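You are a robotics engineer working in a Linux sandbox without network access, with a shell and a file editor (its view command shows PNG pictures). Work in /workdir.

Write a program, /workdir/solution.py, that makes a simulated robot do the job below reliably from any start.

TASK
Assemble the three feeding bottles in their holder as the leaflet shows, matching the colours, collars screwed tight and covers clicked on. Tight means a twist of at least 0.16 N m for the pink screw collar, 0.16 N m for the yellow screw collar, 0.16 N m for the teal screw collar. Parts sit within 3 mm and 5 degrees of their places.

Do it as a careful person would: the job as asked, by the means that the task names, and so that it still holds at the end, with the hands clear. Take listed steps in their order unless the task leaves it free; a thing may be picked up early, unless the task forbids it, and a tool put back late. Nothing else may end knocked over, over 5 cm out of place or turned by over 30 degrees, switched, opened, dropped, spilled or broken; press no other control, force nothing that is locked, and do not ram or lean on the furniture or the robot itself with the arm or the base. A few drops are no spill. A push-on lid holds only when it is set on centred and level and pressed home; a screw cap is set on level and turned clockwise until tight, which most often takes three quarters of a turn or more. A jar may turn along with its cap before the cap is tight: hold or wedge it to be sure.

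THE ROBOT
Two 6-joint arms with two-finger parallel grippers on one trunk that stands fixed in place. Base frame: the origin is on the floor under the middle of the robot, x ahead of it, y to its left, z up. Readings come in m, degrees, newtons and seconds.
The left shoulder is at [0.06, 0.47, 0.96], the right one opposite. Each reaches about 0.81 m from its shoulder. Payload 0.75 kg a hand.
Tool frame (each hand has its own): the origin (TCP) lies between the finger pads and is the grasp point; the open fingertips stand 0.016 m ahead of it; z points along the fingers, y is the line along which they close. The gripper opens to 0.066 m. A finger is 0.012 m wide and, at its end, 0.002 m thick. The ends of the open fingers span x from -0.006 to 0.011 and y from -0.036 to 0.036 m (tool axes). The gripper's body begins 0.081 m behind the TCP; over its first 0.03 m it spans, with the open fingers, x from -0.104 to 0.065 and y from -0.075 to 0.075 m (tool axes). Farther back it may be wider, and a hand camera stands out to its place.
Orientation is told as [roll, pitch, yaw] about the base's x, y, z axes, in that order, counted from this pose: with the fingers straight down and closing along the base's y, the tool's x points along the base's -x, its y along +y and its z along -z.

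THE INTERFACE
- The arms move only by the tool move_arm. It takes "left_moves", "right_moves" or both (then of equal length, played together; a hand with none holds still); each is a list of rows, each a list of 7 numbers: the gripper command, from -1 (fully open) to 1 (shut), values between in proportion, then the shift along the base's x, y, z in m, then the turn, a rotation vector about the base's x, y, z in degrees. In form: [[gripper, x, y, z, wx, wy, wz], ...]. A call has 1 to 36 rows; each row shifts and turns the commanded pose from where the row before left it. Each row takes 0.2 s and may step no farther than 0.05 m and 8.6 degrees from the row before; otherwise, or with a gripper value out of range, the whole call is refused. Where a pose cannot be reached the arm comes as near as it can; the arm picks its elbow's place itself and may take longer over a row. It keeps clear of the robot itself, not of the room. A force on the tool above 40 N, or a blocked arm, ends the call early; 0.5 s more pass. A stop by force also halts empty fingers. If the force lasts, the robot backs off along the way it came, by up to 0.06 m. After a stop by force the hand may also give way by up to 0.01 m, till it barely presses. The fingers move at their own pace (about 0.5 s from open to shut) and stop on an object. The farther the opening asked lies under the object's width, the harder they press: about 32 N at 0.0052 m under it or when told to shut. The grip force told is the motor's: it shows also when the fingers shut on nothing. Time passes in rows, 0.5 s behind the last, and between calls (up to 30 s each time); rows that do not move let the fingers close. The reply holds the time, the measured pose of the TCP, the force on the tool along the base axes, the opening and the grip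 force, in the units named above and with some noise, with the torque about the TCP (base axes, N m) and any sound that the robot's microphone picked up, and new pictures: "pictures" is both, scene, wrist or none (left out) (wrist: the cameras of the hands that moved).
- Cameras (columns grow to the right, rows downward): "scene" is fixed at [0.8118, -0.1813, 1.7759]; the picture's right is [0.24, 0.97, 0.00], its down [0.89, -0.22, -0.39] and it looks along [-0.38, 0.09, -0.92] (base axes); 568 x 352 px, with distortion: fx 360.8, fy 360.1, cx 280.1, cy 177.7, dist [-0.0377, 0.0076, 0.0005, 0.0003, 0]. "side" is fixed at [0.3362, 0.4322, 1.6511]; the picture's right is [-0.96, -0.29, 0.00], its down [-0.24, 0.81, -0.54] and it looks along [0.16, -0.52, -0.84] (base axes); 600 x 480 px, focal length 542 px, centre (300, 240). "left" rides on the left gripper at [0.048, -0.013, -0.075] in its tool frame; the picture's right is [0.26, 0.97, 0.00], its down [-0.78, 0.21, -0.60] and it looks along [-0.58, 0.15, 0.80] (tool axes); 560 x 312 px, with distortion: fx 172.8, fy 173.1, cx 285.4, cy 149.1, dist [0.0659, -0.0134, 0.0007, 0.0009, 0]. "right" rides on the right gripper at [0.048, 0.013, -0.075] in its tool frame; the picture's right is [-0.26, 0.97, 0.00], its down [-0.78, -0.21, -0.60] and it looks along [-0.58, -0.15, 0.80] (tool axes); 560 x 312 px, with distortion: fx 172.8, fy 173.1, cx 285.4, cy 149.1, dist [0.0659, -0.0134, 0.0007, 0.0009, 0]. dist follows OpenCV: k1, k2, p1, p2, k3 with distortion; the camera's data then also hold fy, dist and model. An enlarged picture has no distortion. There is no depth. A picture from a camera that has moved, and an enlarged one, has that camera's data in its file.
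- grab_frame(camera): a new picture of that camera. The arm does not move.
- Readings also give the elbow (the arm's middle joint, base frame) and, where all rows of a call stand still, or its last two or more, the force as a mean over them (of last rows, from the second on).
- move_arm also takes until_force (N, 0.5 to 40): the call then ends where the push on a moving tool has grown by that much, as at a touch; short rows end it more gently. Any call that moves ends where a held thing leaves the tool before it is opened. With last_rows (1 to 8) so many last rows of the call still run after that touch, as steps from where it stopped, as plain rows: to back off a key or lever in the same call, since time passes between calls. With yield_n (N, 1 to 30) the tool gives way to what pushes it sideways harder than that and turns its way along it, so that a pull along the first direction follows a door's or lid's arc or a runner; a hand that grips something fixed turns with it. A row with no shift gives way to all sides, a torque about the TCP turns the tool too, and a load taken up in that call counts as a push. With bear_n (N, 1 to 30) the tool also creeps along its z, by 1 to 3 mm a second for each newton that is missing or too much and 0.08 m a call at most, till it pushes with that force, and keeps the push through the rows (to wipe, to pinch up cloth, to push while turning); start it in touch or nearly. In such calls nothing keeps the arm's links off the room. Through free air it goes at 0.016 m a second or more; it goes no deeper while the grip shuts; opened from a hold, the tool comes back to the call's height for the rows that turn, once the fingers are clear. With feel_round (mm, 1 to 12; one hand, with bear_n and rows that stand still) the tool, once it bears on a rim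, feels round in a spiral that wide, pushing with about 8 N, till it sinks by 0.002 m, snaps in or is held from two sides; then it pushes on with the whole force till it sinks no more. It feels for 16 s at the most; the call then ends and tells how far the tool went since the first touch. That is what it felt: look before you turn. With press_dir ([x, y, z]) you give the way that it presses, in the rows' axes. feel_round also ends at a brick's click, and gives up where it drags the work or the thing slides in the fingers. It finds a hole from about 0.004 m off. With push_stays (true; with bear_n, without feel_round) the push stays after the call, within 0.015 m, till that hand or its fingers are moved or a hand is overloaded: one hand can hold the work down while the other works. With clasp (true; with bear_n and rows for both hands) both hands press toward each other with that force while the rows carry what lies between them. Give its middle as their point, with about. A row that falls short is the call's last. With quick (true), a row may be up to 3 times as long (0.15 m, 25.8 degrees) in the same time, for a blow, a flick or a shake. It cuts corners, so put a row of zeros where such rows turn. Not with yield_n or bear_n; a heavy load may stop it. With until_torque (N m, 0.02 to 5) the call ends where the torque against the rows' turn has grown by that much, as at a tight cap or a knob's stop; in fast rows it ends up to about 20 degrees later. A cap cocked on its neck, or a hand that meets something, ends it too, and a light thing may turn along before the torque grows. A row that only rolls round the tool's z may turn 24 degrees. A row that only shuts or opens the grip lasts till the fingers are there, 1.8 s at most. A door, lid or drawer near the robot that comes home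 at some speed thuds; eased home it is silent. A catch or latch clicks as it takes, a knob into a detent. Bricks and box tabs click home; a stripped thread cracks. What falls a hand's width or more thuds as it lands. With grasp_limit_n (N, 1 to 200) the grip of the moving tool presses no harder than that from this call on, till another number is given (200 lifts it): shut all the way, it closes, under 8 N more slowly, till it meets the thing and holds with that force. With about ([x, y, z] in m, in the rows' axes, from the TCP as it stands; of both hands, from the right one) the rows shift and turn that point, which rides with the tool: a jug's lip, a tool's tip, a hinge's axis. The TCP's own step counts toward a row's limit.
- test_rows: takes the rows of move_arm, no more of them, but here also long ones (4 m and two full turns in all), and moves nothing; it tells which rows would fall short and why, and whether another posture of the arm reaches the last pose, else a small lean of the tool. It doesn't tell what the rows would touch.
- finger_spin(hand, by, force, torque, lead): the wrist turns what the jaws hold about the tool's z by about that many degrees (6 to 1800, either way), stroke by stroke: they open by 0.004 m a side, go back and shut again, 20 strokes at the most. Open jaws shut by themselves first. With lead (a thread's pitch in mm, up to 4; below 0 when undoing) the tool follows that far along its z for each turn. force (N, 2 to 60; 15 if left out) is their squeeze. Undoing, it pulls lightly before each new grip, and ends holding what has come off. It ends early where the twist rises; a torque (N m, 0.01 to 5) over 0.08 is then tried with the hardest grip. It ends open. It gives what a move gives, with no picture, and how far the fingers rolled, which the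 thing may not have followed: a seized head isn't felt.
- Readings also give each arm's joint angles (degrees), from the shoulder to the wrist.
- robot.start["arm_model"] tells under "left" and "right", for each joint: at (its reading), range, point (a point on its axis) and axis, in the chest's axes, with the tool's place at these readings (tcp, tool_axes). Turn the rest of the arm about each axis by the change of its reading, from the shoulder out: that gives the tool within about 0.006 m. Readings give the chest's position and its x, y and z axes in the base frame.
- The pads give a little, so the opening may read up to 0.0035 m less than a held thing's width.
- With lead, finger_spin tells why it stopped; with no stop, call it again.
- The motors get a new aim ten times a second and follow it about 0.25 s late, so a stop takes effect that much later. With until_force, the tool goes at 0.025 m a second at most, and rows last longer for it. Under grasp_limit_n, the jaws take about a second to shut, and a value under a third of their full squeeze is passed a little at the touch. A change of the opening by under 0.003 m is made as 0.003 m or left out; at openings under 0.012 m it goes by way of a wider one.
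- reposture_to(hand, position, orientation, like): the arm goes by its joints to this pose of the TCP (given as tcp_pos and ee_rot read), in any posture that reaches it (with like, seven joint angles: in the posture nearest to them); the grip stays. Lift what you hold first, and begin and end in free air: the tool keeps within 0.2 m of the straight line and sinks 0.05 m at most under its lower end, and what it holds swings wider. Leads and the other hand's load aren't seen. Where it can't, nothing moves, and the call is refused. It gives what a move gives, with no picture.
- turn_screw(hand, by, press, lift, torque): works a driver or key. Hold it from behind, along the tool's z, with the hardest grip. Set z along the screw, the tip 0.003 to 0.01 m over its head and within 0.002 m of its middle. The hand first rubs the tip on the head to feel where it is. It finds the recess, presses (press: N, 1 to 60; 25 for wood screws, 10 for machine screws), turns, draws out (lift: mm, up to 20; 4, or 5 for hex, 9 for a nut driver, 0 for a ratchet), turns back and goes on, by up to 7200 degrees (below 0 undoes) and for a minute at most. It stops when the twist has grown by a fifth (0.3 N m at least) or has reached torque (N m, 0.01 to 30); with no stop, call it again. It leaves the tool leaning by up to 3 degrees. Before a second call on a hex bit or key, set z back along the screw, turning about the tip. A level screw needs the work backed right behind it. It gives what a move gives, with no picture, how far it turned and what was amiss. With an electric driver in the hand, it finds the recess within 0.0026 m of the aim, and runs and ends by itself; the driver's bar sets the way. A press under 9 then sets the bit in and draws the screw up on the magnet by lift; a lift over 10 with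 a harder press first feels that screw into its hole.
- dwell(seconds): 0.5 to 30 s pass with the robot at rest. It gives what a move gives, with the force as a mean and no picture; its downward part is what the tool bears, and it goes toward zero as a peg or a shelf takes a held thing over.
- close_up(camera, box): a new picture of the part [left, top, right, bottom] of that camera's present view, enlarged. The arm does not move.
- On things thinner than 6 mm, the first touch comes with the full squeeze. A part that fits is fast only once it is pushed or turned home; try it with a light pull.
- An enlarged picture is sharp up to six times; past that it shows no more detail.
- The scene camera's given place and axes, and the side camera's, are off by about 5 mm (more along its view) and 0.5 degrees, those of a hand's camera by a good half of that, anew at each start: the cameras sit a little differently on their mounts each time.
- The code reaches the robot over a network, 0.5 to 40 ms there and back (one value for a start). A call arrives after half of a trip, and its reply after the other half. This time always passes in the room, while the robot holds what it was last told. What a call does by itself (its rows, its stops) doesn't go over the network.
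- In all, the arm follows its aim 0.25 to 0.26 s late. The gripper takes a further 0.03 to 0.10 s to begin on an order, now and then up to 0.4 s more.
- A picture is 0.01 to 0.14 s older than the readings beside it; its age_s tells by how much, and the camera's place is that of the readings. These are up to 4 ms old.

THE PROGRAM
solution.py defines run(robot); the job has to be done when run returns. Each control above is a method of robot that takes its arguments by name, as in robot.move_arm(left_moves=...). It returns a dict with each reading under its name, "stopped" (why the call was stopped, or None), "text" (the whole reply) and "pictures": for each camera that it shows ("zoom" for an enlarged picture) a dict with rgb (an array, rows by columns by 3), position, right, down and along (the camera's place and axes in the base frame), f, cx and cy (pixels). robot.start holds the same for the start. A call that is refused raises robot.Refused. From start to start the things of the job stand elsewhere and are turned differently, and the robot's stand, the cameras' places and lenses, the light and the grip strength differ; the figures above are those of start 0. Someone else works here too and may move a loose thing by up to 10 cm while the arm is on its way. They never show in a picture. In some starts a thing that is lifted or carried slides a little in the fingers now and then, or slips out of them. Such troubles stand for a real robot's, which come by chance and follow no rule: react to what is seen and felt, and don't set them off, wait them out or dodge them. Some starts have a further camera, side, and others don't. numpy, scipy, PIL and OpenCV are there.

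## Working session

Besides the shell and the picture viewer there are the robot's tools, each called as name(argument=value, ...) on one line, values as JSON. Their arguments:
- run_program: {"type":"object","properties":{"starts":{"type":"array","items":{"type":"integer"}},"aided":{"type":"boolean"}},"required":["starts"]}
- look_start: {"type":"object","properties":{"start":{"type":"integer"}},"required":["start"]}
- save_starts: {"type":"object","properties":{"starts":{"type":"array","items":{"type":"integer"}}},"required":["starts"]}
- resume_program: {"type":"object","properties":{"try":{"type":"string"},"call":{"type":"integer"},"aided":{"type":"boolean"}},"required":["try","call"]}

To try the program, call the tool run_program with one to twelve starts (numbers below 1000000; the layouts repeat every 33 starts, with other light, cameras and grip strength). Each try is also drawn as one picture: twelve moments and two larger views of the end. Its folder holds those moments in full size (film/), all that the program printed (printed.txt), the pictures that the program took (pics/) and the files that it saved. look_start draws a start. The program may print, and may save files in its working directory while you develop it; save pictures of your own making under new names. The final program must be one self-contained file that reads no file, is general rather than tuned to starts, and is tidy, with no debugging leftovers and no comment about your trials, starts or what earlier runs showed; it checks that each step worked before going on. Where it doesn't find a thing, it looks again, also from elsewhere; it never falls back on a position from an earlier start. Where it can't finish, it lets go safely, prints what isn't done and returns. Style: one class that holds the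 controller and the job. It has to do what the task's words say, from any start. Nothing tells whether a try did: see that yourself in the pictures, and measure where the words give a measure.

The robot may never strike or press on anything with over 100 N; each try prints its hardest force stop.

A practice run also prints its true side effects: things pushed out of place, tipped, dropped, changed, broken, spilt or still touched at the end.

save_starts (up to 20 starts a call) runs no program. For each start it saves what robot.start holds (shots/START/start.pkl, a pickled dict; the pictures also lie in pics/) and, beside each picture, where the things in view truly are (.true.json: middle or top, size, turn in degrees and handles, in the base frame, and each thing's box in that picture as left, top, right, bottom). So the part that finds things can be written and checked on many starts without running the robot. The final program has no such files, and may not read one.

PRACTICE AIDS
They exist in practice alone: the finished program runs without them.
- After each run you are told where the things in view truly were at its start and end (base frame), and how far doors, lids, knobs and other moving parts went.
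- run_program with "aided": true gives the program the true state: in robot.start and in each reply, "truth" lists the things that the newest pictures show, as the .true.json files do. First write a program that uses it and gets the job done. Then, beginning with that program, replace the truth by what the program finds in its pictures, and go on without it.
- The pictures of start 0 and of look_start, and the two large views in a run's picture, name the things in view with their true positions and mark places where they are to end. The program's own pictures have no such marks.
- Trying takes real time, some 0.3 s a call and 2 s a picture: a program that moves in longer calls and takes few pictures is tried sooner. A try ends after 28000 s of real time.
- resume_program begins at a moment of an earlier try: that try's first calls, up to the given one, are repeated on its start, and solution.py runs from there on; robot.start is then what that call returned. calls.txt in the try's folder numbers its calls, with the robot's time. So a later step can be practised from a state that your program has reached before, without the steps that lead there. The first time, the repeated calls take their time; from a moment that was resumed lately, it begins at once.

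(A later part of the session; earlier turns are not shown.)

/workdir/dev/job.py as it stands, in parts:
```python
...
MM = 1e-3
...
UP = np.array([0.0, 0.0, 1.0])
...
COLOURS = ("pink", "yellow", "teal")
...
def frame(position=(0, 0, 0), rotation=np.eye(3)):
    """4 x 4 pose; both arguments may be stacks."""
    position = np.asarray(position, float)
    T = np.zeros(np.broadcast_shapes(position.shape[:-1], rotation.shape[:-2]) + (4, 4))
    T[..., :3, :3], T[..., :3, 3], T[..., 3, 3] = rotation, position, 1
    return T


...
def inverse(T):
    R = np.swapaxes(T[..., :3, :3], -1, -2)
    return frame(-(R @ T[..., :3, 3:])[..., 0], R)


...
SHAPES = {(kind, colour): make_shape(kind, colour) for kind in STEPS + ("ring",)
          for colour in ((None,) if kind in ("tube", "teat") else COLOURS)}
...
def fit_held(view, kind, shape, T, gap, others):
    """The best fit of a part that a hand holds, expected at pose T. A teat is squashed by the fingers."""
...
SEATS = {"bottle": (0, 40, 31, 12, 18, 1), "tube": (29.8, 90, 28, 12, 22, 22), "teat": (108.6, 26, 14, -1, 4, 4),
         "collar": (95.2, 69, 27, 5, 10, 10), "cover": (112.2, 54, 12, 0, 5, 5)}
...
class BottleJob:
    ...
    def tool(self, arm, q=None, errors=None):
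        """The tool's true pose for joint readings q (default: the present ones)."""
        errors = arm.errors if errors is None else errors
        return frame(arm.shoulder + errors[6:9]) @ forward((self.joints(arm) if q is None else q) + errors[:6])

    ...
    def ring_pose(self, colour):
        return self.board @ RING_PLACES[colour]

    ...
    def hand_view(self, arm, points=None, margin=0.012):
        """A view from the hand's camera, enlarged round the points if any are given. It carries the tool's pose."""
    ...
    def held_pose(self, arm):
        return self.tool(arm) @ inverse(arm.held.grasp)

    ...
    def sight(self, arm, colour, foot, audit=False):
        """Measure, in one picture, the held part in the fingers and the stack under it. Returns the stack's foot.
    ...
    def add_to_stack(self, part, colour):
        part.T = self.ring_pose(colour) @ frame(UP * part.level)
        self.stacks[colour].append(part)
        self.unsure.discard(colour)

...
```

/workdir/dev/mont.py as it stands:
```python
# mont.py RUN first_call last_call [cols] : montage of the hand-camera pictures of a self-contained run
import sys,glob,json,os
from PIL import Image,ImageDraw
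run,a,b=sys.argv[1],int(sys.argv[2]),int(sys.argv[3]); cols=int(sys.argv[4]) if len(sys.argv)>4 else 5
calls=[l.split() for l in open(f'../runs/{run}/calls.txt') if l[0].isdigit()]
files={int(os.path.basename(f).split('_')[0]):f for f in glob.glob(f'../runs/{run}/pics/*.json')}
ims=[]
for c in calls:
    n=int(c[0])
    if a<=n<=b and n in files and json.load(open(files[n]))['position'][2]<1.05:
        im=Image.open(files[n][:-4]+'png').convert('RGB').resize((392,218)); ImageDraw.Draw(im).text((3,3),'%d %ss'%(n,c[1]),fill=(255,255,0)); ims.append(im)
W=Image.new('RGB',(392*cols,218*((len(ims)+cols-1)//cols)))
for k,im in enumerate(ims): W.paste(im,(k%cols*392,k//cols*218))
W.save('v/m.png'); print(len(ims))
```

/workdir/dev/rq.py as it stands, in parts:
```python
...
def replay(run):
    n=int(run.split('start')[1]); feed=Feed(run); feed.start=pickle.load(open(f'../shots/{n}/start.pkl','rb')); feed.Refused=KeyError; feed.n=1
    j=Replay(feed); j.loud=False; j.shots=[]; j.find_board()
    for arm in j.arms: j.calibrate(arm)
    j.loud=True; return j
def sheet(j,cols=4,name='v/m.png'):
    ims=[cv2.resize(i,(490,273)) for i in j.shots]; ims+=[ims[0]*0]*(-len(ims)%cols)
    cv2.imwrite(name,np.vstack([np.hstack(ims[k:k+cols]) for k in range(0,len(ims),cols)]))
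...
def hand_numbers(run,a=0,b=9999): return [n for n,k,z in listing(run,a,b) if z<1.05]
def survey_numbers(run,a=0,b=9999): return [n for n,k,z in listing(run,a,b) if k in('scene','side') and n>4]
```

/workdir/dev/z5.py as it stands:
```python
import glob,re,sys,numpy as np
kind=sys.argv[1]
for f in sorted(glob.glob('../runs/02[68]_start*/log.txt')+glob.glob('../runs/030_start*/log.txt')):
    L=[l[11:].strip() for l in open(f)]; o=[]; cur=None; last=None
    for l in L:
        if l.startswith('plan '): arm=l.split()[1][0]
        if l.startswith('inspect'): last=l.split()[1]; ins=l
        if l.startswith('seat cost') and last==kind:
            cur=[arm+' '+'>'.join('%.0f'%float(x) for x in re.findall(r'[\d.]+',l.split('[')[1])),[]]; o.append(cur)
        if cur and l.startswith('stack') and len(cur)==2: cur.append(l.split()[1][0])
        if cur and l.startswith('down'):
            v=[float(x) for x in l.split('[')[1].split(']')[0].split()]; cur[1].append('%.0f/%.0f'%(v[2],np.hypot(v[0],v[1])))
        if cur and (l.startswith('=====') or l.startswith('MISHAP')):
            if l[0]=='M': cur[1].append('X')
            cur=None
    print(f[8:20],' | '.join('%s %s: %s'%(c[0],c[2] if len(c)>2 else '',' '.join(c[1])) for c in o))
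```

```bash
cd /workdir/dev; for k in teat tube cover collar bottle; do echo == $k; python z5.py $k; done; sed -n 1,139p src/50_hand.py | grep -n -A14 "^SEATS\|^# For each kind\|SEATS"
```

```text
== teat
026_start137 
026_start139 r 78>60 p: 10/2 1/2 | r 58>40 y: 7/2 X | r 60>42 y: 3/2 | r 43>25 t: 2/0
026_start140 r 53>35 p: 6/3 -2/1 | r 44>26 y: 2/2 | r 39>21 t: 6/0 0/1
026_start141 r 54>36 p: 6/5 3/2 | r 44>26 y: 7/2 -1/1 | r 44>26 t: 0/1
026_start142 l 44>26 p: 2/1 | r 44>26 y: 2/1 | r 38>20 t: 2/2
026_start143 r 63>45 p: 8/3 X | l 44>26 p: 2/1 | r 50>32 y: 1/0 | r 38>20 t: 9/3 7/2 0/2
026_start144 l 44>26 p: 1/2 | r 38>20 y: 6/4 -1/2 | r 58>76 t: 5/2 5/4 3/2
026_start145 l 54>36 p: 0/2 | r 57>75 y: 8/1 1/0 | r 57>75 t: -0/0
026_start146 r 54>36 p: 4/5 2/3 | r 39>21 y: 1/1 | r 39>21 t: -0/2
026_start147 l 44>26 p: 1/2 | r 41>23 y: -0/2 | r 39>21 t: 5/3 -0/1
028_start148 r 57>39 p: -0/3 | r 44>26 y: -1/0 | r 39>21 t: 0/1
028_start158 l 39>21 p: 6/2 2/0 | r 58>40 y: 2/2 | r 44>26 t: 9/1 1/1
028_start161 r 53>35 p: 1/1 | r 39>21 y: 1/0 | r 39>21 t: 6/4 -3/1
028_start162 l 12>30 p: 2/0 | r 49>31 y: 0/1 | r 44>26 t: 4/3 1/0
028_start163 r 43>25 p: -1/0 | r 38>20 y: 6/2 | r 57>75 t: 4/2
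028_start164 l 44>26 p: 1/1 | r 48>30 y: 2/1 | r 57>75 t: 3/2
028_start170 l 49>31 p: 1/0 | r 39>21 y: 3/1 | r 39>21 t: 2/1
028_start172 r 78>60 p: 8/4 7/6 13/1 8/2 X | l 64>46 p: 2/0 | r 60>42 y: 1/0 | r 44>26 t: 1/2
028_start183 r 88>70 p: 14/14 13/1 13/10 12/1 X | l 58>40 p: 6/3 2/2 X | r 58>40 y: 2/0 | r 44>26 t: 1/1
028_start188 r 54>36 p: 1/0 | r 39>21 y: 2/2 | r 39>21 t: 3/2
030_start169 r 53>35 p: 10/1 7/2 X
030_start202 r 55>37 p: 8/3 1/0 | r 29>47 y: 
030_start235 r 54>36 p: 6/4 -1/1
== tube
026_start137 r 75>75 t: 12/0 | l 50>50 y: 14/0 | l 45>45 p: 13/2 X | r 31>31 p: X
026_start139 l 60>60 y: 13/3 | l 45>45 p: 16/1 | r 49>49 t: 16/2
026_start140 l 54>54 t: 14/0 | l 55>55 y: 14/0 | l 64>64 p: 14/1
026_start141 l 60>60 y: 11/3 | l 76>76 p: 15/1 | r 68>68 t: 14/1
026_start142 l 50>50 t: 14/0 | l 35>35 y: 16/2 | l 40>40 p: 14/2
026_start143 l 45>45 t: 16/1 | l 30>30 y: 12/1 | l 51>51 p: 16/0
026_start144 l 60>60 t: 13/1 | l 80>80 y: 15/1 | l 55>55 p: 15/1
026_start145 r 60>60 t: 16/2 | l 51>51 y: 15/1 | l 64>64 p: 14/2
026_start146 l 54>54 t: 14/2 | l 40>40 y: 14/0 | l 40>40 p: 15/1
026_start147 l 41>41 t: 15/2 | l 55>55 y: 15/2 | l 80>80 p: 13/1 X
028_start148 l 44>44 t: 14/1 | l 56>56 y: 11/1 | l 80>80 p: 12/1
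028_start158 l 40>40 t: 14/1 | l 24>24 y: 14/1 | l 80>80 p: 15/2
028_start161 l 61>61 t: 14/2 | l 38>38 y: 15/1 | l 51>51 p: 18/1
028_start162 l 31>31 t: 16/1 | l 40>40 y: 15/1 | l 64>64 p: 14/2
028_start163 l 56>56 y: 13/2 | l 55>55 p: 12/1 | r 35>35 t: 15/2
028_start164 l 50>50 t: 14/1 | l 59>59 y: 14/1 | l 81>81 p: 12/1
028_start170 r 75>75 t: 19/1 | l 51>51 y: 14/1 | l 46>46 p: 13/2
028_start172 l 58>58 y: 15/1 | l 45>45 p: 14/1 | r 50>50 t: 15/2
028_start183 r 45>45 t: 14/1 | l 66>66 y: 8/1 | l 45>45 p: 17/2
028_start188 l 60>60 t: 8/1 | l 43>43 y: 14/1 | l 65>65 p: 12/7
030_start169 l 74>74 y: 15/1 | r 50>50 t: 15/2 | r 51>51 p: 14/1
030_start202 l 76>76 y: 17/2 | r 50>50 t: 14/0 | l 45>45 p: 12/1
030_start235 l 74>74 y: 14/3 | r 50>50 t: 13/3 | r 46>46 p: 12/3
== cover
026_start137 
026_start139 
026_start140 r 46>37 p: -0/1 | r 34>25 y: 0/1 | r 30>21 t: -0/2
026_start141 r 41>32 p: 5/1 5/3 5/2 5/2 X | r 47>38 p: -0/0 | r 43>52 y: 3/1 | r 29>20 t: 0/0
026_start142 r 42>33 p: 0/1 | r 40>31 y: -0/1 | r 34>25 t: -0/0
026_start143 r 59>50 p: 0/0 | r 44>35 y: 2/1 | r 35>26 t: 2/1
026_start144 r 41>32 p: -1/1 | r 34>25 y: -1/1 | r 35>26 t: -1/1
026_start145 r 57>48 p: 1/1 | r 39>30 y: 0/1 | r 28>37 t: 4/1
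026_start146 r 44>35 p: -1/2 | r 34>25 y: 4/0 | r 34>25 t: 1/1
026_start147 l 35>26 p: 0/1 | r 34>25 y: 0/1 | r 30>21 t: -0/1
028_start148 r 48>38 p: 0/1 | r 35>26 y: -0/1 | r 34>25 t: -1/1
028_start158 l 39>30 p: 1/0 | r 47>38 y: 0/1 | r 39>30 t: -0/2
028_start161 r 44>35 p: 5/6 X | r 51>60 p: 3/2 | r 40>31 y: 0/1 | r 34>25 t: -0/1
028_start162 r 56>47 p: 1/2 | r 41>32 y: 4/0 | r 40>31 t: 2/1
028_start163 r 40>31 p: 3/1 | r 29>20 y: 1/1 | r 36>27 t: 2/1
028_start164 l 35>26 p: -0/2 | r 44>35 y: 0/0 | r 35>26 t: 0/0
028_start170 r 34>24 p: 0/1 | r 44>53 y: 2/1 | r 34>25 t: 4/1
028_start172 r 46>37 y: -0/1 | r 35>26 t: -0/1 | l 50>41 p: 1/1
028_start183 r 63>54 p: 2/1 | r 46>37 y: 1/1 | r 40>31 t: 3/0
028_start188 r 47>38 p: -0/1 | r 34>25 t: 2/0 | r 35>26 y: -0/0
030_start169 
030_start202 
030_start235 
== collar
026_start137 
026_start139 r 60>60 p: 16/2 16/3 8/0 | r 40>40 y: 9/0
026_start140 r 40>40 p: 6/1 | r 20>20 y: 7/1 | r 20>20 t: 14/3 10/1
026_start141 r 35>35 p: 6/2 | r 25>25 y: 10/1 | r 25>25 t: 9/1
026_start142 r 30>30 p: 8/1 | r 25>25 y: 7/1 | r 20>20 t: 8/1
026_start143 l 30>30 y: 18/1 12/1 8/2 | r 20>20 t: 9/2 | l 25>25 p: 8/1
026_start144 r 40>40 p: 7/0 | r 30>30 y: 14/1 11/2 12/2 11/0 | r 20>20 t: 14/3 6/1
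026_start145 r 50>50 p: 8/1 | r 35>35 y: 11/1 | r 25>25 t: 7/1
026_start146 r 40>40 p: 6/1 | r 25>25 y: 10/1 | r 25>25 t: 14/3 13/1 15/2 11/2 13/2 8/2
026_start147 r 50>50 p: 15/2 12/2 7/0 | r 29>29 y: 10/1 | r 20>20 t: 9/1
028_start148 r 35>35 p: 13/1 10/0 | r 30>30 y: 10/1 | r 26>26 t: 9/1
028_start158 l 25>25 y: 7/1 | r 25>25 t: 11/3 9/3 | l 25>25 p: 9/1
028_start161 r 40>40 p: 13/1 8/1 | r 30>30 y: 15/3 7/1 | r 25>25 t: 10/1
028_start162 r 45>45 p: 10/0 | r 40>40 y: 7/1 | r 20>20 t: 10/1
028_start163 r 30>30 p: 11/2 | r 25>25 y: 12/0 9/2 | r 20>20 t: 10/1
028_start164 r 45>45 p: 12/0 10/0 | r 30>30 y: 12/1 8/2 | r 20>20 t: 12/1 10/1
028_start170 r 24>24 p: 10/1 | r 20>20 y: 10/2 8/1 | r 20>20 t: 10/3
028_start172 r 60>60 p: 8/2 | r 40>40 y: 10/1 7/1 | r 30>30 t: 13/2 11/0 10/3 7/1
028_start183 r 56>56 p: 16/2 8/1 | r 40>40 y: 8/1 | r 30>30 t: 8/1
028_start188 r 40>40 p: 11/2 7/0 | r 20>20 y: 9/2 | r 20>20 t: 7/1
030_start169 
030_start202 
030_start235 
== bottle
026_start137 l 60>60 t: 18/1 | r 41>41 y: 13/1 | l 59>59 p: 18/1
026_start139 l 56>56 y: 18/1 | l 41>41 p: 16/1 | r 35>35 t: 15/2
026_start140 r 24>24 t: 20/2 | l 35>35 y: 10/3 | l 24>24 p: 14/1
026_start141 r 47>47 y: 16/1 | l 40>40 p: 19/2 | r 25>25 t: 12/1
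026_start142 l 25>25 y: 13/0 | l 24>24 p: 14/1 | r 50>50 t: 12/1
026_start143 l 40>40 t: 15/2 | l 24>24 y: 12/1 | l 24>24 p: 15/1
026_start144 r 46>46 t: 12/0 | l 34>34 y: 9/2 | l 20>20 p: 14/0
026_start145 l 49>49 y: 15/1 | l 30>30 p: 6/2 | r 25>25 t: 13/1
026_start146 l 50>50 t: 17/1 | l 35>35 y: 18/2 | l 50>50 p: 13/2
026_start147 r 24>24 t: 13/1 | l 30>30 y: 20/3 11/1 | l 25>25 p: 10/2
028_start148 l 34>34 t: 11/2 | l 20>20 y: 13/1 | l 24>24 p: 14/1
028_start158 l 35>35 t: 11/0 | l 24>24 y: 13/0 | l 53>53 p: 12/2
028_start161 l 55>55 t: 13/1 | l 25>25 p: 20/1 11/1 | r 20>20 : X | r 20>20 y: 9/1
028_start162 l 19>19 t: 18/1 | l 24>24 y: 12/1 | l 19>19 p: 12/1
028_start163 r 25>25 y: 14/1 | l 31>31 p: 10/1 | r 26>26 t: 14/1
028_start164 l 26>26 t: 14/1 | l 21>21 y: 21/2 9/1 | l 20>20 p: 12/1
028_start170 l 60>60 t: 19/0 | r 43>43 y: 12/2 | l 51>51 p: 18/1
028_start172 r 55>55 y: 16/2 | l 40>40 p: 15/1 | r 35>35 t: 15/0
028_start183 l 56>56 y: 11/1 | l 40>40 p: 19/2 7/3 | r 30>30 t: 20/3 12/1
028_start188 l 55>55 t: 21/1 9/2 | r 29>29 y: 7/1 | l 29>29 p: 12/0
030_start169 r 23>23 y: 10/2 | l 50>50 p: 16/2 | r 25>25 t: 12/1
030_start202 r 19>19 y: 13/4 | l 46>46 p: 15/3 | r 24>24 t: 11/0
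030_start235 r 24>24 y: 20/1 10/2 | l 46>46 p: 14/2 | r 24>24 t: 10/1
19:# For each kind (mm): its place above the bottle's foot, and how far over that place it clears what is there,
20-# is lined up, is lowered to, must have got to, and is let go.
21:SEATS = {"bottle": (0, 40, 31, 12, 18, 1), "tube": (29.8, 90, 28, 12, 22, 22), "teat": (108.6, 26, 14, -1, 4, 4),
22-         "collar": (95.2, 69, 27, 5, 10, 10), "cover": (112.2, 54, 12, 0, 5, 5)}
23-# Close fits are hooked on aslant: the tilt (degrees) and, in mm, the bore's radius, the height of the boss
24-# that goes into it, and how far beside the boss the low side of the rim comes down.
25-HOOKS = {"teat": (18, 13.5, 8.4, 4), "cover": (9, 20.5, 6, 3)}
26-# The collar's thread: how far it sinks and turns. The twist read when it is tight allows for the joints' friction.
27-THREAD_DEPTH, THREAD_TURN, TIGHT_TWIST = 6.5 * MM, 720 * DEG, 0.36
28-# Tipped this far on the edge of its foot, a bottle is wedged in its ring, more and more firmly.
29-WEDGE_TILTS, FOOT_RADIUS = np.array([7, 8, 9]) * DEG, 22.5 * MM
30-# How far each finger stands off a part: as it is taken (in the open, or where room is short), left, or turned.
31-OPEN_MARGIN, TIGHT_MARGIN, LEAVING_MARGIN, STROKE_MARGIN = 8 * MM, 4 * MM, 5 * MM, 4 * MM
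32-# Grasps from this risk on are a last resort, and then the fingers may brush what is round the part by so much.
33-LAST_RESORT, BRUSH = 7, 3 * MM
34-# A tube that costs more than the first figure to take is raked out, push by push, until it costs under the second.
35-CORNERED, FREED, RAKE_PUSH, RAKE_GAP = 20, 12, 0.035, 0.012
--
127:    line_up, lowered = np.array(SEATS[kind][2:4]) * MM
128-    if side is None:
129-        return frame(UP * np.array([[line_up], [lowered]]))
130-    tilt, (bore, boss, beside) = HOOKS[kind][0] * DEG, np.array(HOOKS[kind][1:]) * MM
131-    stages = ((tilt, beside, line_up), (tilt, beside, boss - 4.5 * MM), (tilt, -2.2 * MM, boss - 4.5 * MM),
132-              (0, -1.7 * MM, lowered))
133-    return np.array([frame(side * (bore + out) + UP * up, rotation(np.cross(UP, side) * angle)) @ frame(-side * bore)
134-                     for angle, out, up in stages])
135-
136-
137-def backed_off(T, distance):
138-    """Tool poses drawn back half along the fingers and half upward."""
139-    return frame(unit(UP - T[..., :3, 2]) * distance) @ T
```

```bash
cd /workdir/dev; cat src/70_plan.py; cat src/50_hand.py
```

```text
    # ---- choosing grasps

    def rate(self, arm, T, holds, margin, bodies=None, lifts=(0,), turns=TURNS, brush=0.0):
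        """Cost of each grasp (columns) at each turn about the axis (rows) of a part at pose T, and the tool poses.

        The fingers are open by a margin, and the tool must also reach the poses lifts higher.
        Without bodies, only the ground is kept clear of.
        """
        poses = (T @ turns)[:, None] @ holds.pose
        cost = np.where((poses[..., 2, 2] < 0.05) & (np.abs(poses[..., 2, 1]) < 0.72), 0.0, np.inf)
        if abs(T[2, 2]) < 0.8:
            cost += (poses[..., 2, 1] / 0.3) ** 2
        for failed in self.failed_grasps:
            alike = (poses[..., :3, :3] * failed[:3, :3]).sum((-1, -2)) > 1 + 2 * np.cos(18 * DEG)
            cost += 1.5 * (alike & (norm(poses[..., :3, 3] - failed[:3, 3]) < 0.012))
        for lift in lifts:
            usable = np.isfinite(cost)
            cost[usable] += strain(self.joints_for(arm, frame(UP * lift) @ poses[usable])) / len(lifts)
        ground = ground_height(apply(inverse(self.board), T[:3, 3]), (BOARD,) if bodies is None else ())
        for width in np.unique(holds.width):
            points = hand_points(opening(width, margin), brush)
            usable = np.isfinite(cost) & (holds.width == width)
            lowest = (poses[usable][:, 2] @ np.c_[points[:, :3], np.ones(len(points))].T).min(1)
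            cost[usable] += np.where(lowest > self.board[2, 3] + ground, 0, np.inf)
            usable &= np.isfinite(cost)
            if bodies is not None and usable.any():
                room = np.concatenate([np.minimum(self.clearance(chunk, points, bodies, 0.012),
                                                  self.clearance(backed_off(chunk, 0.025), points, bodies, 0.012))
                                       for chunk in np.array_split(poses[usable], usable.sum() // 150 + 1)])
                cost[usable] += np.where(room > 0, 2 * (1 - room / 0.012) ** 2, np.inf)
        return cost, poses

    def seat_pose(self, kind, colour):
        return self.ring_pose(colour) @ frame(UP * SEATS[kind][0] * MM)

    def rate_seat(self, arm, kind, colour, holds):
        _, clear, _, lowered, _, drop = np.array(SEATS[kind]) * MM
        lowest = min(lowered + 2 * MM, drop)
        return self.rate(arm, frame(UP * lowest) @ self.seat_pose(kind, colour), holds, LEAVING_MARGIN, self.bodies(),
                         (0, clear - lowest))[0]

    def plan_seat(self, arm, colour):
        """The poses, from its place, by which the held part gets there; None if its grasp does not allow that."""
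        part, options = arm.held, []
        ahead = unit(np.cross(part.grasp[:3, 1], UP))
        for side in (ahead, -ahead, None) if part.kind in HOOKS else (None,):
            way = way_down(part.kind, side)
            ends = np.array([frame(rotation=way[0, :3, :3]) @ part.grasp, part.grasp])
            cost = self.rate_seat(arm, part.kind, colour, grasp_table(ends, part.width)).max(1)
            extra = 4 if side is None else ((np.arccos(-ends[0, 2, 2]) - 35 * DEG) / (45 * DEG)) ** 2
            if cost.min() < 7:
                options.append((cost.min() + extra, self.TURNS[np.argmin(cost)] @ way))
        return min(options, key=lambda option: option[0])[1] if options else None

    def seat_costs(self, arm, kind, colour):
        """For each grasp, the cost of setting the part into its place with it."""
        holds = grasps(kind)
        cost = np.full(len(holds), np.inf)
        usable = holds.suits & (holds.slant > 17 * DEG) & (holds.slant < 82 * DEG)
        cost[usable] = self.rate_seat(arm, kind, colour, holds[usable]).min(0)
        return cost + ((holds.slant - 35 * DEG) / (45 * DEG)) ** 2

    def pick_costs(self, arm, part, T, usable, careful=True, margin=OPEN_MARGIN, brush=0.0):
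        """For each of the usable grasps, the cost of taking the part from pose T with it, and the tool's pose."""
        holds = grasps(part.kind)
        cost, poses = np.full(len(holds), np.inf), np.zeros_like(holds.pose)
        if usable.any():
            bodies = self.bodies([part]) + [(part.shape, T)] if careful else None
            costs, options = self.rate(arm, T, holds[usable], margin, bodies, (0, 0.03), brush=brush)
            cost[usable], poses[usable] = costs.min(0), options[costs.argmin(0), np.arange(usable.sum())]
        return cost, poses

    def free_spots(self, part):
        """Places on the mat, in front of the holder or beside it, with room round them."""
        spots = np.moveaxis(np.mgrid[-0.125:0.06:0.02, -0.3:0.31:0.02, 0:1], 0, -1).reshape(-1, 3)
        room = np.minimum(box_distance(spots, *JIG) + 0.01, box_distance(spots, *RACK))
        preference = np.abs(spots[:, 1]) * 0.1 + np.maximum(spots[:, 0], 0) * 0.2
        spots = apply(self.board, spots)
        for shape, T in self.bodies([part]):
            room = np.minimum(room, norm((spots[:, None] - apply(T, shape.skin[::5]))[..., :2]).min(1))
        chosen = []
        for index in np.argsort(preference - np.minimum(room, 0.075)):
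            if room[index] > part.shape.radius + 0.012 and all(norm(spots[index] - spot) > 0.055 for spot in chosen):
                chosen.append(spots[index])
        return chosen[:8]

    def has_room(self, part, T):
        """Whether a part at pose T lies on the board, clear of everything."""
        skin = apply(T, part.shape.skin[::3])
        local = apply(inverse(self.board), skin)
        rooms = [shape_distance(shape, apply(inverse(pose), skin)).min() for shape, pose in self.neighbours(T, [part])]
        rooms += [box_distance(local, *box).min() for box in (JIG, RACK)]
        return min(rooms) > 0.008 and (np.abs(local[:, :2]) < BOARD[1][:2]).all()

    def stances(self, part, lying):
        """Ways to set a part down on the mat: its pose at rest, its pose as it is let go, and a cost."""
        kind, shape, result = part.kind, part.shape, []
        lie = next(tilt for tilt, _, _ in RESTS[kind] if tilt > 60)
        for spot in self.free_spots(part):
            if lying:
                for heading in np.arange(0, 360, 20) * DEG:
                    T = resting_pose(shape, spot, heading, [lie], self.board)
                    T = frame((spot - apply(T, shape.middle)) * [1, 1, 0]) @ T
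                    result.append((T, T, 1.0))
            elif kind != "tube":
                T = frame(spot)
                result.append((T, T, 0.0))
                for lean in {"teat": (15, 30), "collar": (15, 30), "cover": (12,)}.get(kind, ()):
                    result += [(T, resting_pose(shape, spot, heading, [lean], self.board), lean / 12)
                               for heading in np.arange(0, 360, 45) * DEG]
        return [stance for stance in result if self.has_room(part, stance[1])]

    def best_stance(self, part, offers, finishes):
        """The best way to set the part down so that some arm can then take it to its place, or None.

        offers: (arm, grasps, their costs so far); finishes: (arm, cost of seating with each grasp).
        """
        def onward(T, careful):
            key = (T.tobytes(), careful)
            if key not in known:
                known[key] = min((self.pick_costs(arm, part, T, np.isfinite(cost), careful)[0] + cost).min()
                                 for arm, cost in finishes)
            return known[key]

        def judge(stance, offer, careful):
            (rest, release, cost), (arm, holds, before) = stance, offer
            costs, poses = self.rate(arm, release, holds, LEAVING_MARGIN, self.bodies([part]) if careful else None,
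                                     (0, 0.03))
            row, index = np.unravel_index(np.argmin(costs + before), costs.shape)
            cost += costs[row, index] + before[index]
            if np.isfinite(cost):
                cost += min(onward(rest, careful), 30)
            return Record(cost=cost, arm=arm, index=index, pose=poses[row, index], rest=rest)

        known, best = {}, Record(cost=np.inf)
        for lying in (False, True):
            rough = [(judge(stance, offer, False).cost, stance, offer)
                     for stance in self.stances(part, lying) for offer in offers]
            for rank, (cost, stance, offer) in enumerate(sorted(rough, key=lambda option: option[0])[:40]):
                if cost + rank / 8 < best.cost:
                    best = min(best, judge(stance, offer, True), key=lambda option: option.cost)
            if best.cost < 8:
                break
        return best if np.isfinite(best.cost) else None

    def any_stance(self, arm):
        """A way to lower the load onto the mat tilted just as it is held, for when it has no proper rest; or None."""
        part, T = arm.held, self.held_pose(arm)
        skin, spots = apply(T, part.shape.skin), np.reshape(self.free_spots(part), (-1, 3))
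        under = frame([*-skin.mean(0)[:2], -skin[:, 2].min()])
        for height in np.arange(0, 0.05, 0.01) if len(spots) else ():
            moves = (frame(spots + UP * height)[:, None] @ self.TURNS @ under).reshape(-1, 4, 4)
            poses = moves @ self.tool(arm)
            cost = sum(strain(self.joints_for(arm, frame(UP * lift) @ poses)) for lift in (0, 0.06))
            cost[self.clearance(poses, hand_points(opening(part.width, LEAVING_MARGIN))) < 0] = np.inf
            if np.isfinite(cost.min()):
                return Record(cost=cost.min(), pose=poses[cost.argmin()], rest=moves[cost.argmin()] @ T)
        return None

    def plan_pick(self, part, colour, detours=True):
        """How to take a part that is meant for a ring, directly or to set it down for a better grasp; or None."""
        holds = grasps(part.kind)
        finishes = [(arm, self.seat_costs(arm, part.kind, colour)) for arm in self.arms]
        best = Record(cost=np.inf)
        for extra, margin in ((0, OPEN_MARGIN), (2, TIGHT_MARGIN)):
            for arm, finish in finishes if best.cost > extra else ():
                cost, poses = self.pick_costs(arm, part, part.T, np.isfinite(finish), margin=margin)
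                cost += finish + extra
                index = np.argmin(cost)
                if cost[index] < best.cost:
                    best = Record(arm=arm, pose=poses[index], width=holds.width[index], margin=margin,
                                  cost=cost[index], direct=True)
        for extra, margin, brush in ((3, OPEN_MARGIN, 0), (5, TIGHT_MARGIN, 0), (9, TIGHT_MARGIN, BRUSH))[:3 * detours]:
            offers, poses = [], {}
            for arm in self.arms if best.cost > 2.5 * extra - 3 else ():
                cost, options = self.pick_costs(arm, part, part.T, (holds.risk < LAST_RESORT) | (brush > 0), True,
                                                margin, brush)
                cost += holds.risk
                usable = np.argsort(cost)[:40]
                usable = usable[cost[usable] < cost.min() + 4]
                if len(usable):
                    offers.append((arm, holds[usable], cost[usable]))
                    poses[arm.name] = options[usable], holds.width[usable]
            stance = self.best_stance(part, offers, finishes) if offers else None
            if stance and stance.cost + extra < best.cost:
                pose, width = (column[stance.index] for column in poses[stance.arm.name])
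                best = Record(arm=stance.arm, pose=pose, width=width, margin=margin, cost=stance.cost + extra,
                              direct=False, rest=stance.rest)
        return best if np.isfinite(best.cost) else None

    def cost_when_raked(self, tube, colour, pushes):
        """The cost of taking a tube that lies, once it has had so many pushes toward its tip."""
        T = tube.T
        tube.T = frame(-pushes * RAKE_PUSH * unit(T[:3, 2] * [1, 1, 0])) @ T
        plan, tube.T = self.plan_pick(tube, colour), T
        return plan.cost if plan else np.inf

    def plan_rake(self, arm, tube):
        """The tool's pose with the held tube's stem behind a lying tube's head, and the way to push; or None."""
        way = -unit(tube.T[:3, 2] * [1, 1, 0])
        behind = apply(tube.T, UP * tube.shape.height) - RAKE_GAP * way
        stems = frame(behind, rotation(np.outer(np.arange(-24, 25, 8) * DEG, way))) @ frame(-UP * 0.014)
        poses = (stems[:, None] @ self.TURNS @ arm.held.grasp).reshape(-1, 4, 4)
        cost = np.zeros(len(poses))
        for shift, pushed in ((UP * 0.06, []), (UP * 0, []), (way * (RAKE_GAP + RAKE_PUSH), [tube])):
            cost += strain(self.joints_for(arm, frame(shift) @ poses))
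            usable = np.flatnonzero(np.isfinite(cost))
            if len(usable):
                room = self.clearance(frame(shift) @ poses[usable], self.moving_points(arm), self.bodies(pushed))
                cost[usable] += np.where(room > 2 * MM, 0.01 / np.maximum(room, MM), np.inf)
        return Record(pose=poses[cost.argmin()], way=way) if np.isfinite(cost.min()) else None

    def plan_strokes(self, colour, lean):
        """How to turn a collar: arm, grasp, the way to tip the bottle, and where a stroke starts and ends."""
        holds = grasps("collar")
        holds = holds[holds.suits & (holds.slant > 12 * DEG) & (holds.slant < 72 * DEG)]
        holds.pose = frame(-UP * 0.002) @ holds.pose
        foot, level = self.ring_pose(colour), frame(UP * SEATS["collar"][0] * MM)
        angles = np.arange(165, -166, -5) * DEG
        plans = []
        for arm in self.arms:
            upright = self.rate(arm, foot @ level, holds, STROKE_MARGIN, self.bodies(), (0, THREAD_DEPTH),
                                turn(2, angles))[0]
            sideways = unit(np.cross(UP, foot[:3, 3] - arm.shoulder))
            for way in (sideways, -sideways) if lean else (sideways,):
                cost = np.maximum(upright, self.rate(arm, tipped(foot, way, lean) @ level, holds, 0,
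                                                     self.bodies(self.stacks[colour]), (0,), turn(2, angles))[0])
                for steps in range(4, 10 if lean else 25):
                    worst = (np.lib.stride_tricks.sliding_window_view(cost, steps + 1, 0).max(-1) + holds.slant
                             + (12 if lean else 30) / steps)
                    first, index = np.unravel_index(worst.argmin(), worst.shape)
                    plans.append(Record(arm=arm, hold=holds.pose[index], way=way, lean=lean, cost=worst.min(),
                                        first=angles[first], last=angles[first + steps]))
        best = min(plans, key=lambda plan: plan.cost)
        if not np.isfinite(best.cost):
            raise RuntimeError(f"there is no way to turn the {colour} collar")
        return best


# ---------------------------------------------------------------- the gripper and its grasps

FULL_GAP = 0.066
# Sections of a finger (mm, tool frame): z, x from and to, and y from and to beyond half the gap.
FINGER = np.array([(-70, -20, 22, 3, 25), (-35, -22, 27, 2, 25), (0, -11, 13, 0, 9), (16, -6, 6.5, 0, 2.5)])
# Boxes (mm, tool frame) round the rail, the two camera housings and the wrist.
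HAND_BOXES = (((-28, -76, -112), (33, 76, -74)), ((-106, -24, -130), (-56, 24, -76)), ((38, -26, -97), (66, 26, -72)),
              ((-56, -26, -180), (26, 26, -112)), ((-36, -36, -235), (36, 36, -180)))
# Where each kind of part is taken (mm): height on its axis, how far ahead of the TCP that lies, its width there.
GRIPS = {"bottle": ((72, 3, 50), (55, 3, 50), (72, 9, 50)), "tube": ((77.5, 9, 36.2),), "teat": ((15.5, 9.5, 30.2),),
         "collar": ((13, 10, 47.2),), "cover": ((22, 4, 45.4), (22, 9, 45.4))}
# The same for a part that lies so badly that it must first be taken somewhere else and set down in the open.
SPARE_GRIPS = {"bottle": ((16, 11, 50), (36, 11, 50), (101, 11, 37.4)), "tube": ((77.5, 12, 36.2),),
               "teat": ((1.5, 12, 36.6), (35, 12, 11.8)), "collar": ((8, 13, 47.2),),
               "cover": ((9, 12, 46), (32, 12, 45))}
GRIP_FORCES = {"bottle": 16, "tube": 14, "teat": 5, "collar": 16, "cover": 14}
# For each kind (mm): its place above the bottle's foot, and how far over that place it clears what is there,
# is lined up, is lowered to, must have got to, and is let go.
SEATS = {"bottle": (0, 40, 31, 12, 18, 1), "tube": (29.8, 90, 28, 12, 22, 22), "teat": (108.6, 26, 14, -1, 4, 4),
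         "collar": (95.2, 69, 27, 5, 10, 10), "cover": (112.2, 54, 12, 0, 5, 5)}
# Close fits are hooked on aslant: the tilt (degrees) and, in mm, the bore's radius, the height of the boss
# that goes into it, and how far beside the boss the low side of the rim comes down.
HOOKS = {"teat": (18, 13.5, 8.4, 4), "cover": (9, 20.5, 6, 3)}
# The collar's thread: how far it sinks and turns. The twist read when it is tight allows for the joints' friction.
THREAD_DEPTH, THREAD_TURN, TIGHT_TWIST = 6.5 * MM, 720 * DEG, 0.36
# Tipped this far on the edge of its foot, a bottle is wedged in its ring, more and more firmly.
WEDGE_TILTS, FOOT_RADIUS = np.array([7, 8, 9]) * DEG, 22.5 * MM
# How far each finger stands off a part: as it is taken (in the open, or where room is short), left, or turned.
OPEN_MARGIN, TIGHT_MARGIN, LEAVING_MARGIN, STROKE_MARGIN = 8 * MM, 4 * MM, 5 * MM, 4 * MM
# Grasps from this risk on are a last resort, and then the fingers may brush what is round the part by so much.
LAST_RESORT, BRUSH = 7, 3 * MM
# A tube that costs more than the first figure to take is raked out, push by push, until it costs under the second.
CORNERED, FREED, RAKE_PUSH, RAKE_GAP = 20, 12, 0.035, 0.012


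def hand_points(gap, brush=0.0):
    """Points on the gripper's outside (tool frame), each with the room it needs and how much its room counts."""
    fingers = []
    for z in (16, 11, 5, -2, -10, -18, -26, -35, -46, -58, -70):
        x0, x1, y0, y1 = (np.interp(z, FINGER[:, 0], FINGER[:, k]) for k in range(1, 5))
        fingers += [(x, side * (y + gap / MM / 2), z) for x in np.linspace(x0, x1, 3 if z > -15 else 5)
                    for y in (y0, y1) for side in (1, -1)]
    body = []
    for low, high in HAND_BOXES:
        grid = np.stack(np.meshgrid(*(np.linspace(a, b, int((b - a) / 17) + 2) for a, b in zip(low, high))), -1)
        body.append(grid[((grid == low) | (grid == high)).any(-1)])
    points = np.vstack([fingers, *body]) * MM
    behind = 0.016 - points[:, 2]
    return np.c_[points, np.interp(behind, (0, 0.08), (MM, 4 * MM)) - brush, np.interp(behind, (0.01, 0.04), (4, 1))]


def grasp_table(poses, width, risk=0.0, slant=0.0, suits=False):
    """Grasps: tool pose in the part's frame (but for a turn about its axis), width held, risk, slant from the top,
    and whether the grasp suits the work in the holder, where the camera must see under the part."""
    columns = dict(width=width, risk=risk, slant=slant, suits=suits)
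    table = np.zeros(poses.size // 16, [("pose", float, (4, 4))] + [(name, np.asarray(column).dtype)
                                                                   for name, column in columns.items()])
    table["pose"] = poses.reshape(-1, 4, 4)
    for name, column in columns.items():
        table[name] = np.ravel(column)
    return table.view(np.recarray)


def grasps_across(height, ahead, slants, skews=(0,)):
    """Tool poses that close across a part's axis, with their slants, skews, and whether the camera is underneath."""
    slant, skew, roll = np.meshgrid(np.multiply(slants, DEG), np.multiply(skews, DEG), (0, np.pi))
    poses = frame(UP * height * MM) @ turn(0, skew) @ tool_pose((0, 0, 0), 0, slant, roll) @ frame(-UP * ahead * MM)
    return poses, slant, np.abs(skew), roll == 0


def grasps_along(height, depth, leans, skews):
    """Tool poses that pinch a tube's head from both ends, with the fingertips so far from its axis, and their skews."""
    lean, skew, roll = np.meshgrid(np.multiply(leans, DEG), np.multiply(skews, DEG), (-90 * DEG, 90 * DEG))
    ends = frame([-depth * MM, 0, height * MM]) @ turn(2, lean) @ tool_pose((0, 0, 0), 0, 90 * DEG + skew, roll)
    return ends @ frame(-UP * 0.016), np.abs(skew)


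@cache
def grasps(kind):
    """All grasps of a kind of part. A tube in a tight corner may be pulled out by its stem, boss or head."""
    tables = []
    for height, ahead, width in GRIPS[kind]:
        poses, slant, _, camera_under = grasps_across(height, ahead, range(0, 181, 5))
        tables.append(grasp_table(poses, width * MM, 0.0, slant, camera_under))
    for height, ahead, width in SPARE_GRIPS[kind]:
        poses, _, skew, _ = grasps_across(height, ahead, range(0, 181, 5), (-10, 0, 10))
        tables.append(grasp_table(poses, width * MM, np.where(skew > 0, LAST_RESORT, 3.0)))
    if kind == "tube":
        for height, ahead, risk in ((52, 11, 1), (36, 11, 1.5), (20, 11, 2), (55, 14, 2.5), (36, 14, 3)):
            poses, slant, skew, _ = grasps_across(height, ahead, range(30, 151, 10), (-25, 0, 25))
            tables.append(grasp_table(poses, 7.8 * MM, risk + 2 * np.abs(slant - 90 * DEG) + 3 * skew))
        tables.append(grasp_table(grasps_across(83, 15, range(15, 50, 10))[0], 25.6 * MM, 3.0))
        poses, skew = grasps_along(76, 7, range(-40, 41, 20), (-15, 0, 15))
        tables.append(grasp_table(poses, 23 * MM, 4 + 4 * skew))
        for height, depth, width, risk in ((76.5, 10, 21, 0), (74.5, 13.8, 9, 2)):
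            poses, skew = grasps_along(height, depth, range(-42, 43, 3), range(-24, 25, 4))
            tables.append(grasp_table(poses, width * MM, LAST_RESORT + risk + 4 * skew))
        poses, slant, skew, _ = grasps_across(54, 13.5, range(40, 141, 5), range(-25, 26, 10))
        tables.append(grasp_table(poses, 7.8 * MM, LAST_RESORT + 2 * np.abs(slant - 90 * DEG) + 3 * skew))
    return np.concatenate(tables).view(np.recarray)


def opening(width, margin):
    return min(width + 2 * margin, FULL_GAP)


def strain(q):
    """How awkward postures are: 1 or more for each joint near a limit or a singularity, infinite beyond."""
    waist, shoulder, elbow, twist, pitch, roll = np.moveaxis(q / DEG, -1, 0)
    near = np.stack([(52 - elbow) / 14, (elbow - 128) / 20, (38 - pitch) / 14, (pitch - 90) / 20, (shoulder - 52) / 14,
                     (np.abs(waist) - 90) / 20, (np.abs(twist) - 90) / 45, (np.abs(roll) - 100) / 45])
    cost = (np.maximum(near, 0) ** 2 + 6 * np.maximum(near - 1.1, 0)).sum(0) + 0.15 * (twist ** 2 + roll ** 2) / 90 ** 2
    return np.where((np.moveaxis(near, 0, -1) < (1.7, 1.15, 1.9, 1.15, 1.15, 1.15, 1.15, 1.4)).all(-1), cost, np.inf)


def tipped(foot, way, angle):
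    """The foot of a bottle that is tipped sideways on its edge."""
    edge = foot[:3, 3] + FOOT_RADIUS * way
    return frame(edge, rotation(np.cross(UP, way) * angle)) @ frame(-edge) @ foot


def way_down(kind, side=None):
    """Poses of a part, from its place, on its way there. With a side, its rim dips there, is drawn against the boss
    and then levels out."""
    line_up, lowered = np.array(SEATS[kind][2:4]) * MM
    if side is None:
        return frame(UP * np.array([[line_up], [lowered]]))
    tilt, (bore, boss, beside) = HOOKS[kind][0] * DEG, np.array(HOOKS[kind][1:]) * MM
    stages = ((tilt, beside, line_up), (tilt, beside, boss - 4.5 * MM), (tilt, -2.2 * MM, boss - 4.5 * MM),
              (0, -1.7 * MM, lowered))
    return np.array([frame(side * (bore + out) + UP * up, rotation(np.cross(UP, side) * angle)) @ frame(-side * bore)
                     for angle, out, up in stages])


def backed_off(T, distance):
    """Tool poses drawn back half along the fingers and half upward."""
    return frame(unit(UP - T[..., :3, 2]) * distance) @ T
```

```bash
cd /workdir/dev; python -c "
from rq import *
print(hand_numbers('031_start998',380,520), survey_numbers('031_start998',300,1200))"; python mont.py 031_start998 425 475; sed -n 425,475p ../runs/031_start998/calls.txt | cut -c1-170
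```

```text
[382, 386, 397, 400, 429, 431, 433, 439, 441, 443, 452, 456, 466, 469, 490, 492, 494, 496, 502, 504, 506, 511, 514] [412, 473, 518, 536, 554, 572, 644, 716, 788, 860, 932, 1004, 1076, 1148]
10
425 502.6 s move_arm
426 503.4 s move_arm
427 504.1 s move_arm
428 506.7 s move_arm
429 506.7 s close_up
430 508.1 s move_arm
431 509.4 s move_arm
432 509.5 s close_up
433 511.1 s move_arm
434 511.9 s move_arm
435 517.2 s move_arm
436 517.3 s grab_frame
437 517.4 s close_up
438 517.4 s close_up
439 517.5 s close_up
440 517.5 s close_up
441 517.5 s close_up
442 517.6 s close_up
443 517.6 s close_up
444 517.7 s close_up
445 517.7 s close_up
446 518.0 s close_up
447 518.0 s close_up
448 518.0 s close_up
449 518.1 s close_up
450 518.2 s close_up
451 518.2 s close_up
452 530.6 s move_arm
453 530.6 s close_up
454 536.6 s move_arm
455 536.6 s close_up
456 540.0 s move_arm
457 540.0 s close_up
458 541.5 s move_arm
459 541.5 s close_up
460 542.9 s move_arm
461 545.3 s move_arm
462 546.0 s move_arm
463 547.4 s move_arm
464 547.4 s close_up
465 551.4 s move_arm
466 551.4 s close_up
467 552.6 s move_arm
468 552.6 s close_up
469 553.7 s move_arm
470 555.0 s move_arm
471 555.8 s move_arm
472 558.8 s move_arm
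473 558.9 s close_up
474 560.0 s move_arm
475 561.6 s move_arm
```

View /workdir/dev/v/m.png

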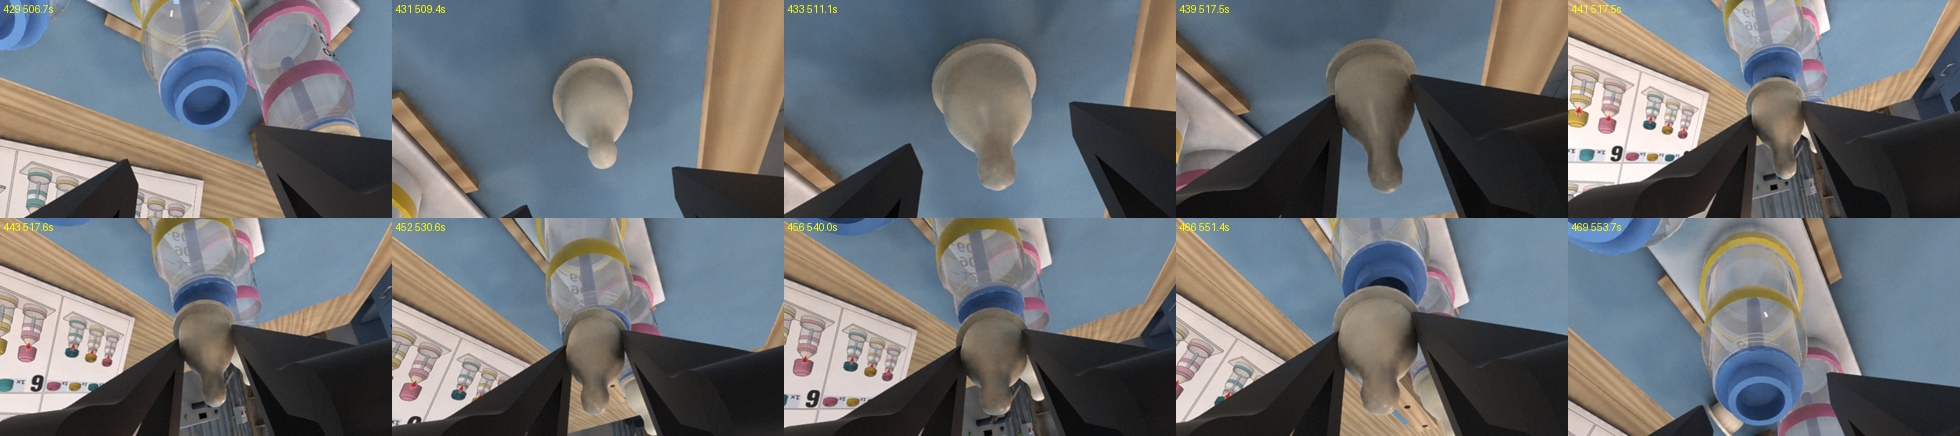

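```bash
cd /workdir/dev; cat rp.py; cat > z7.py <<'E'
from rq import *
run='031_start998'
j=replay(run); arm=j.arms[1]
for c in COLOURS:
    for k in ('bottle','tube'): j.add_to_stack(Record(kind=k,colour=c,shape=SHAPES[k,c if k=='bottle' else None],level=SEATS[k][0]*MM,fast=True),c)
j.finger_gap=lambda a:.027
j.robot.n=439; v=j.hand_view(arm,np.zeros((1,3)))
sh=SHAPES['teat',None]
p=v.tool@frame(UP*.0095)
T=frame(p[:3,3]-UP*.0155)
b=fit_held(v,'teat',sh,T,.027,[]); print(b.support,b.squash)
part=arm.held=Record(kind='teat',shape=sh,grasp=inverse(b.T)@v.tool,width=.03)
foot=j.ring_pose('yellow')
for n in (441,443,452,456,466):
    j.robot.n=n; v=j.hand_view(arm,np.zeros((1,3))); j.robot.n=n
    t=j.tool; j.tool=lambda a,q=None,errors=None: v.tool if q is None else t(a,q,errors)
    foot=j.sight(arm,'yellow',foot)
    H=j.held_pose(arm); j.tool=t
    print(n,'off',((H[:3,3]-foot[:3,3])*1e3-[0,0,108.6]).round(1),'axis',H[:3,2].round(2),'foot',((foot-j.ring_pose('yellow'))[:3,3]*1e3).round(1),'tool z',v.tool[:3,2].round(2),np.degrees(v.q).round())
sheet(j)
E
python z7.py
```

```text
# replay fixed-camera surveys from the pictures of a self-contained run
from devjob import *
import json,sys
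from PIL import Image
def pic(run,n):
    f=glob.glob('../runs/%s/pics/%03d_*.json'%(run,n))[0]; d=json.load(open(f)); d['rgb']=np.array(Image.open(f[:-4]+'png').convert('RGB')); return d
class Feed:
    def __init__(s,run): s.run=run; s.n=0; s.have=sorted(int(os.path.basename(f).split('_')[0]) for f in glob.glob('../runs/%s/pics/*.json'%run))
    def nxt(s):
        n=min(k for k in s.have if k>=s.n); s.n=n+1; return pic(s.run,n)
    def grab_frame(s,camera): return dict(pictures={camera:s.nxt()})
    def close_up(s,camera,box): return dict(pictures=dict(zoom=s.nxt()))
def make(run,first=4):
    j=BottleJob.__new__(BottleJob); j.robot=Feed(run); j.arms=[]; j.fixed_cameras=[]
    for name in ('scene','side'):
        f='../runs/%s/pics/000_%s.json'%(run,name)
        if os.path.exists(f):
            d=json.load(open(f)); d['rgb']=np.array(Image.open(f[:-4]+'png').convert('RGB')); j.fixed_cameras.append(Record(name=name,lens=lens_of(d),T=picture_pose(d),gain=None))
    j.board=j.leaflet=None; j.loose=[]; j.stacks={c:[] for c in COLOURS}; j.unsure=set(); j.robot.n=first; j.find_board(); return j
if __name__=='__main__':
    j=make(sys.argv[1]); j.robot.n=int(sys.argv[2]); j.track_board(); views=[j.overview(c) for c in j.fixed_cameras]
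    finds=find_parts(views,j.still_wanted(),j.board); j.loose=choose(finds,j.still_wanted())
    for f in sorted(finds,key=lambda f:(f.kind,str(f.colour),-f.quality)):
        if f.kind in sys.argv[3:]: print(f.kind,f.colour,apply(f.T,f.shape.middle).round(3),'tilt %.0f sup %.2f share %.2f score %.0f'%(np.degrees(np.arccos(f.T[2,2])),f.support,f.share,f.score),'*'*any(f is p for p in j.loose))
    for k,v in enumerate(views): cv2.imwrite('v/rp%d.png'%k,overlay(v,[(p.shape,p.T) for p in j.loose]))
0.9468085106382979 0.8855960264900662
   inspect teat [ 0.3  1.1 -0.6  1.  -0.6 -0.1] 0.91 0.95
   stack yellow [-0.2  1.8  1.7 -0.   0.   0. ] 213.00 0.74
441 off [ 0.  -5.9 23. ] axis [-0.07 -0.29  0.95] foot [-0.2  1.8  1.7] tool z [ 0.17  0.65 -0.74] [ 35.  36.  75.  35.  44. -65.]
   inspect teat [ 0.1  0.2 -0.2  0.2 -0.4 -0.1] 0.91 0.94
   stack yellow [ 0.1 -0.1  1.7 -0.1  0.   0. ] 210.00 0.80
443 off [ 1.1 -5.3 16.7] axis [-0.09 -0.3   0.95] foot [-0.1  1.7  1.7] tool z [ 0.18  0.65 -0.74] [ 35.  36.  75.  36.  43. -66.]
   inspect teat [ 0.7 -0.4  2.6 17.5  0.   0.3] 0.94 0.86
   stack yellow [ 1.   0.7  0.1 -0.   0.1  0. ] 183.00 0.56
452 off [3.4 4.9 7.1] axis [-0.02 -0.33  0.94] foot [0.9 2.3 0.1] tool z [ 0.12  0.43 -0.89] [ 39.  46.  55.  13.  61. -43.]
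   inspect teat [-1.1 -1.7  3.1  9.5 -7.1 -4. ] 0.89 0.76
   stack yellow [-1.4 -1.3  0.9 -0.1 -0.   0. ] 223.00 0.75
456 off [ 1.5 -2.9 23.2] axis [-0.2  -0.67  0.72] foot [-0.5  1.1  0.9] tool z [ 0.16  0.63 -0.76] [ 35.  37.  74.  34.  45. -64.]
   inspect teat [-0.   0.6  0.9 -1.7  2.2  0.4] 0.91 0.71
   stack yellow [-1.  -0.1 -0.4 -0.  -0.  -0. ] 101.00 0.33
466 off [ 2.2  2.3 -1. ] axis [-0.05 -0.22  0.97] foot [-1.5  1.  -0.4] tool z [ 0.04  0.2  -0.98] [ 42.  62.  22.   2.  88. -34.]
```

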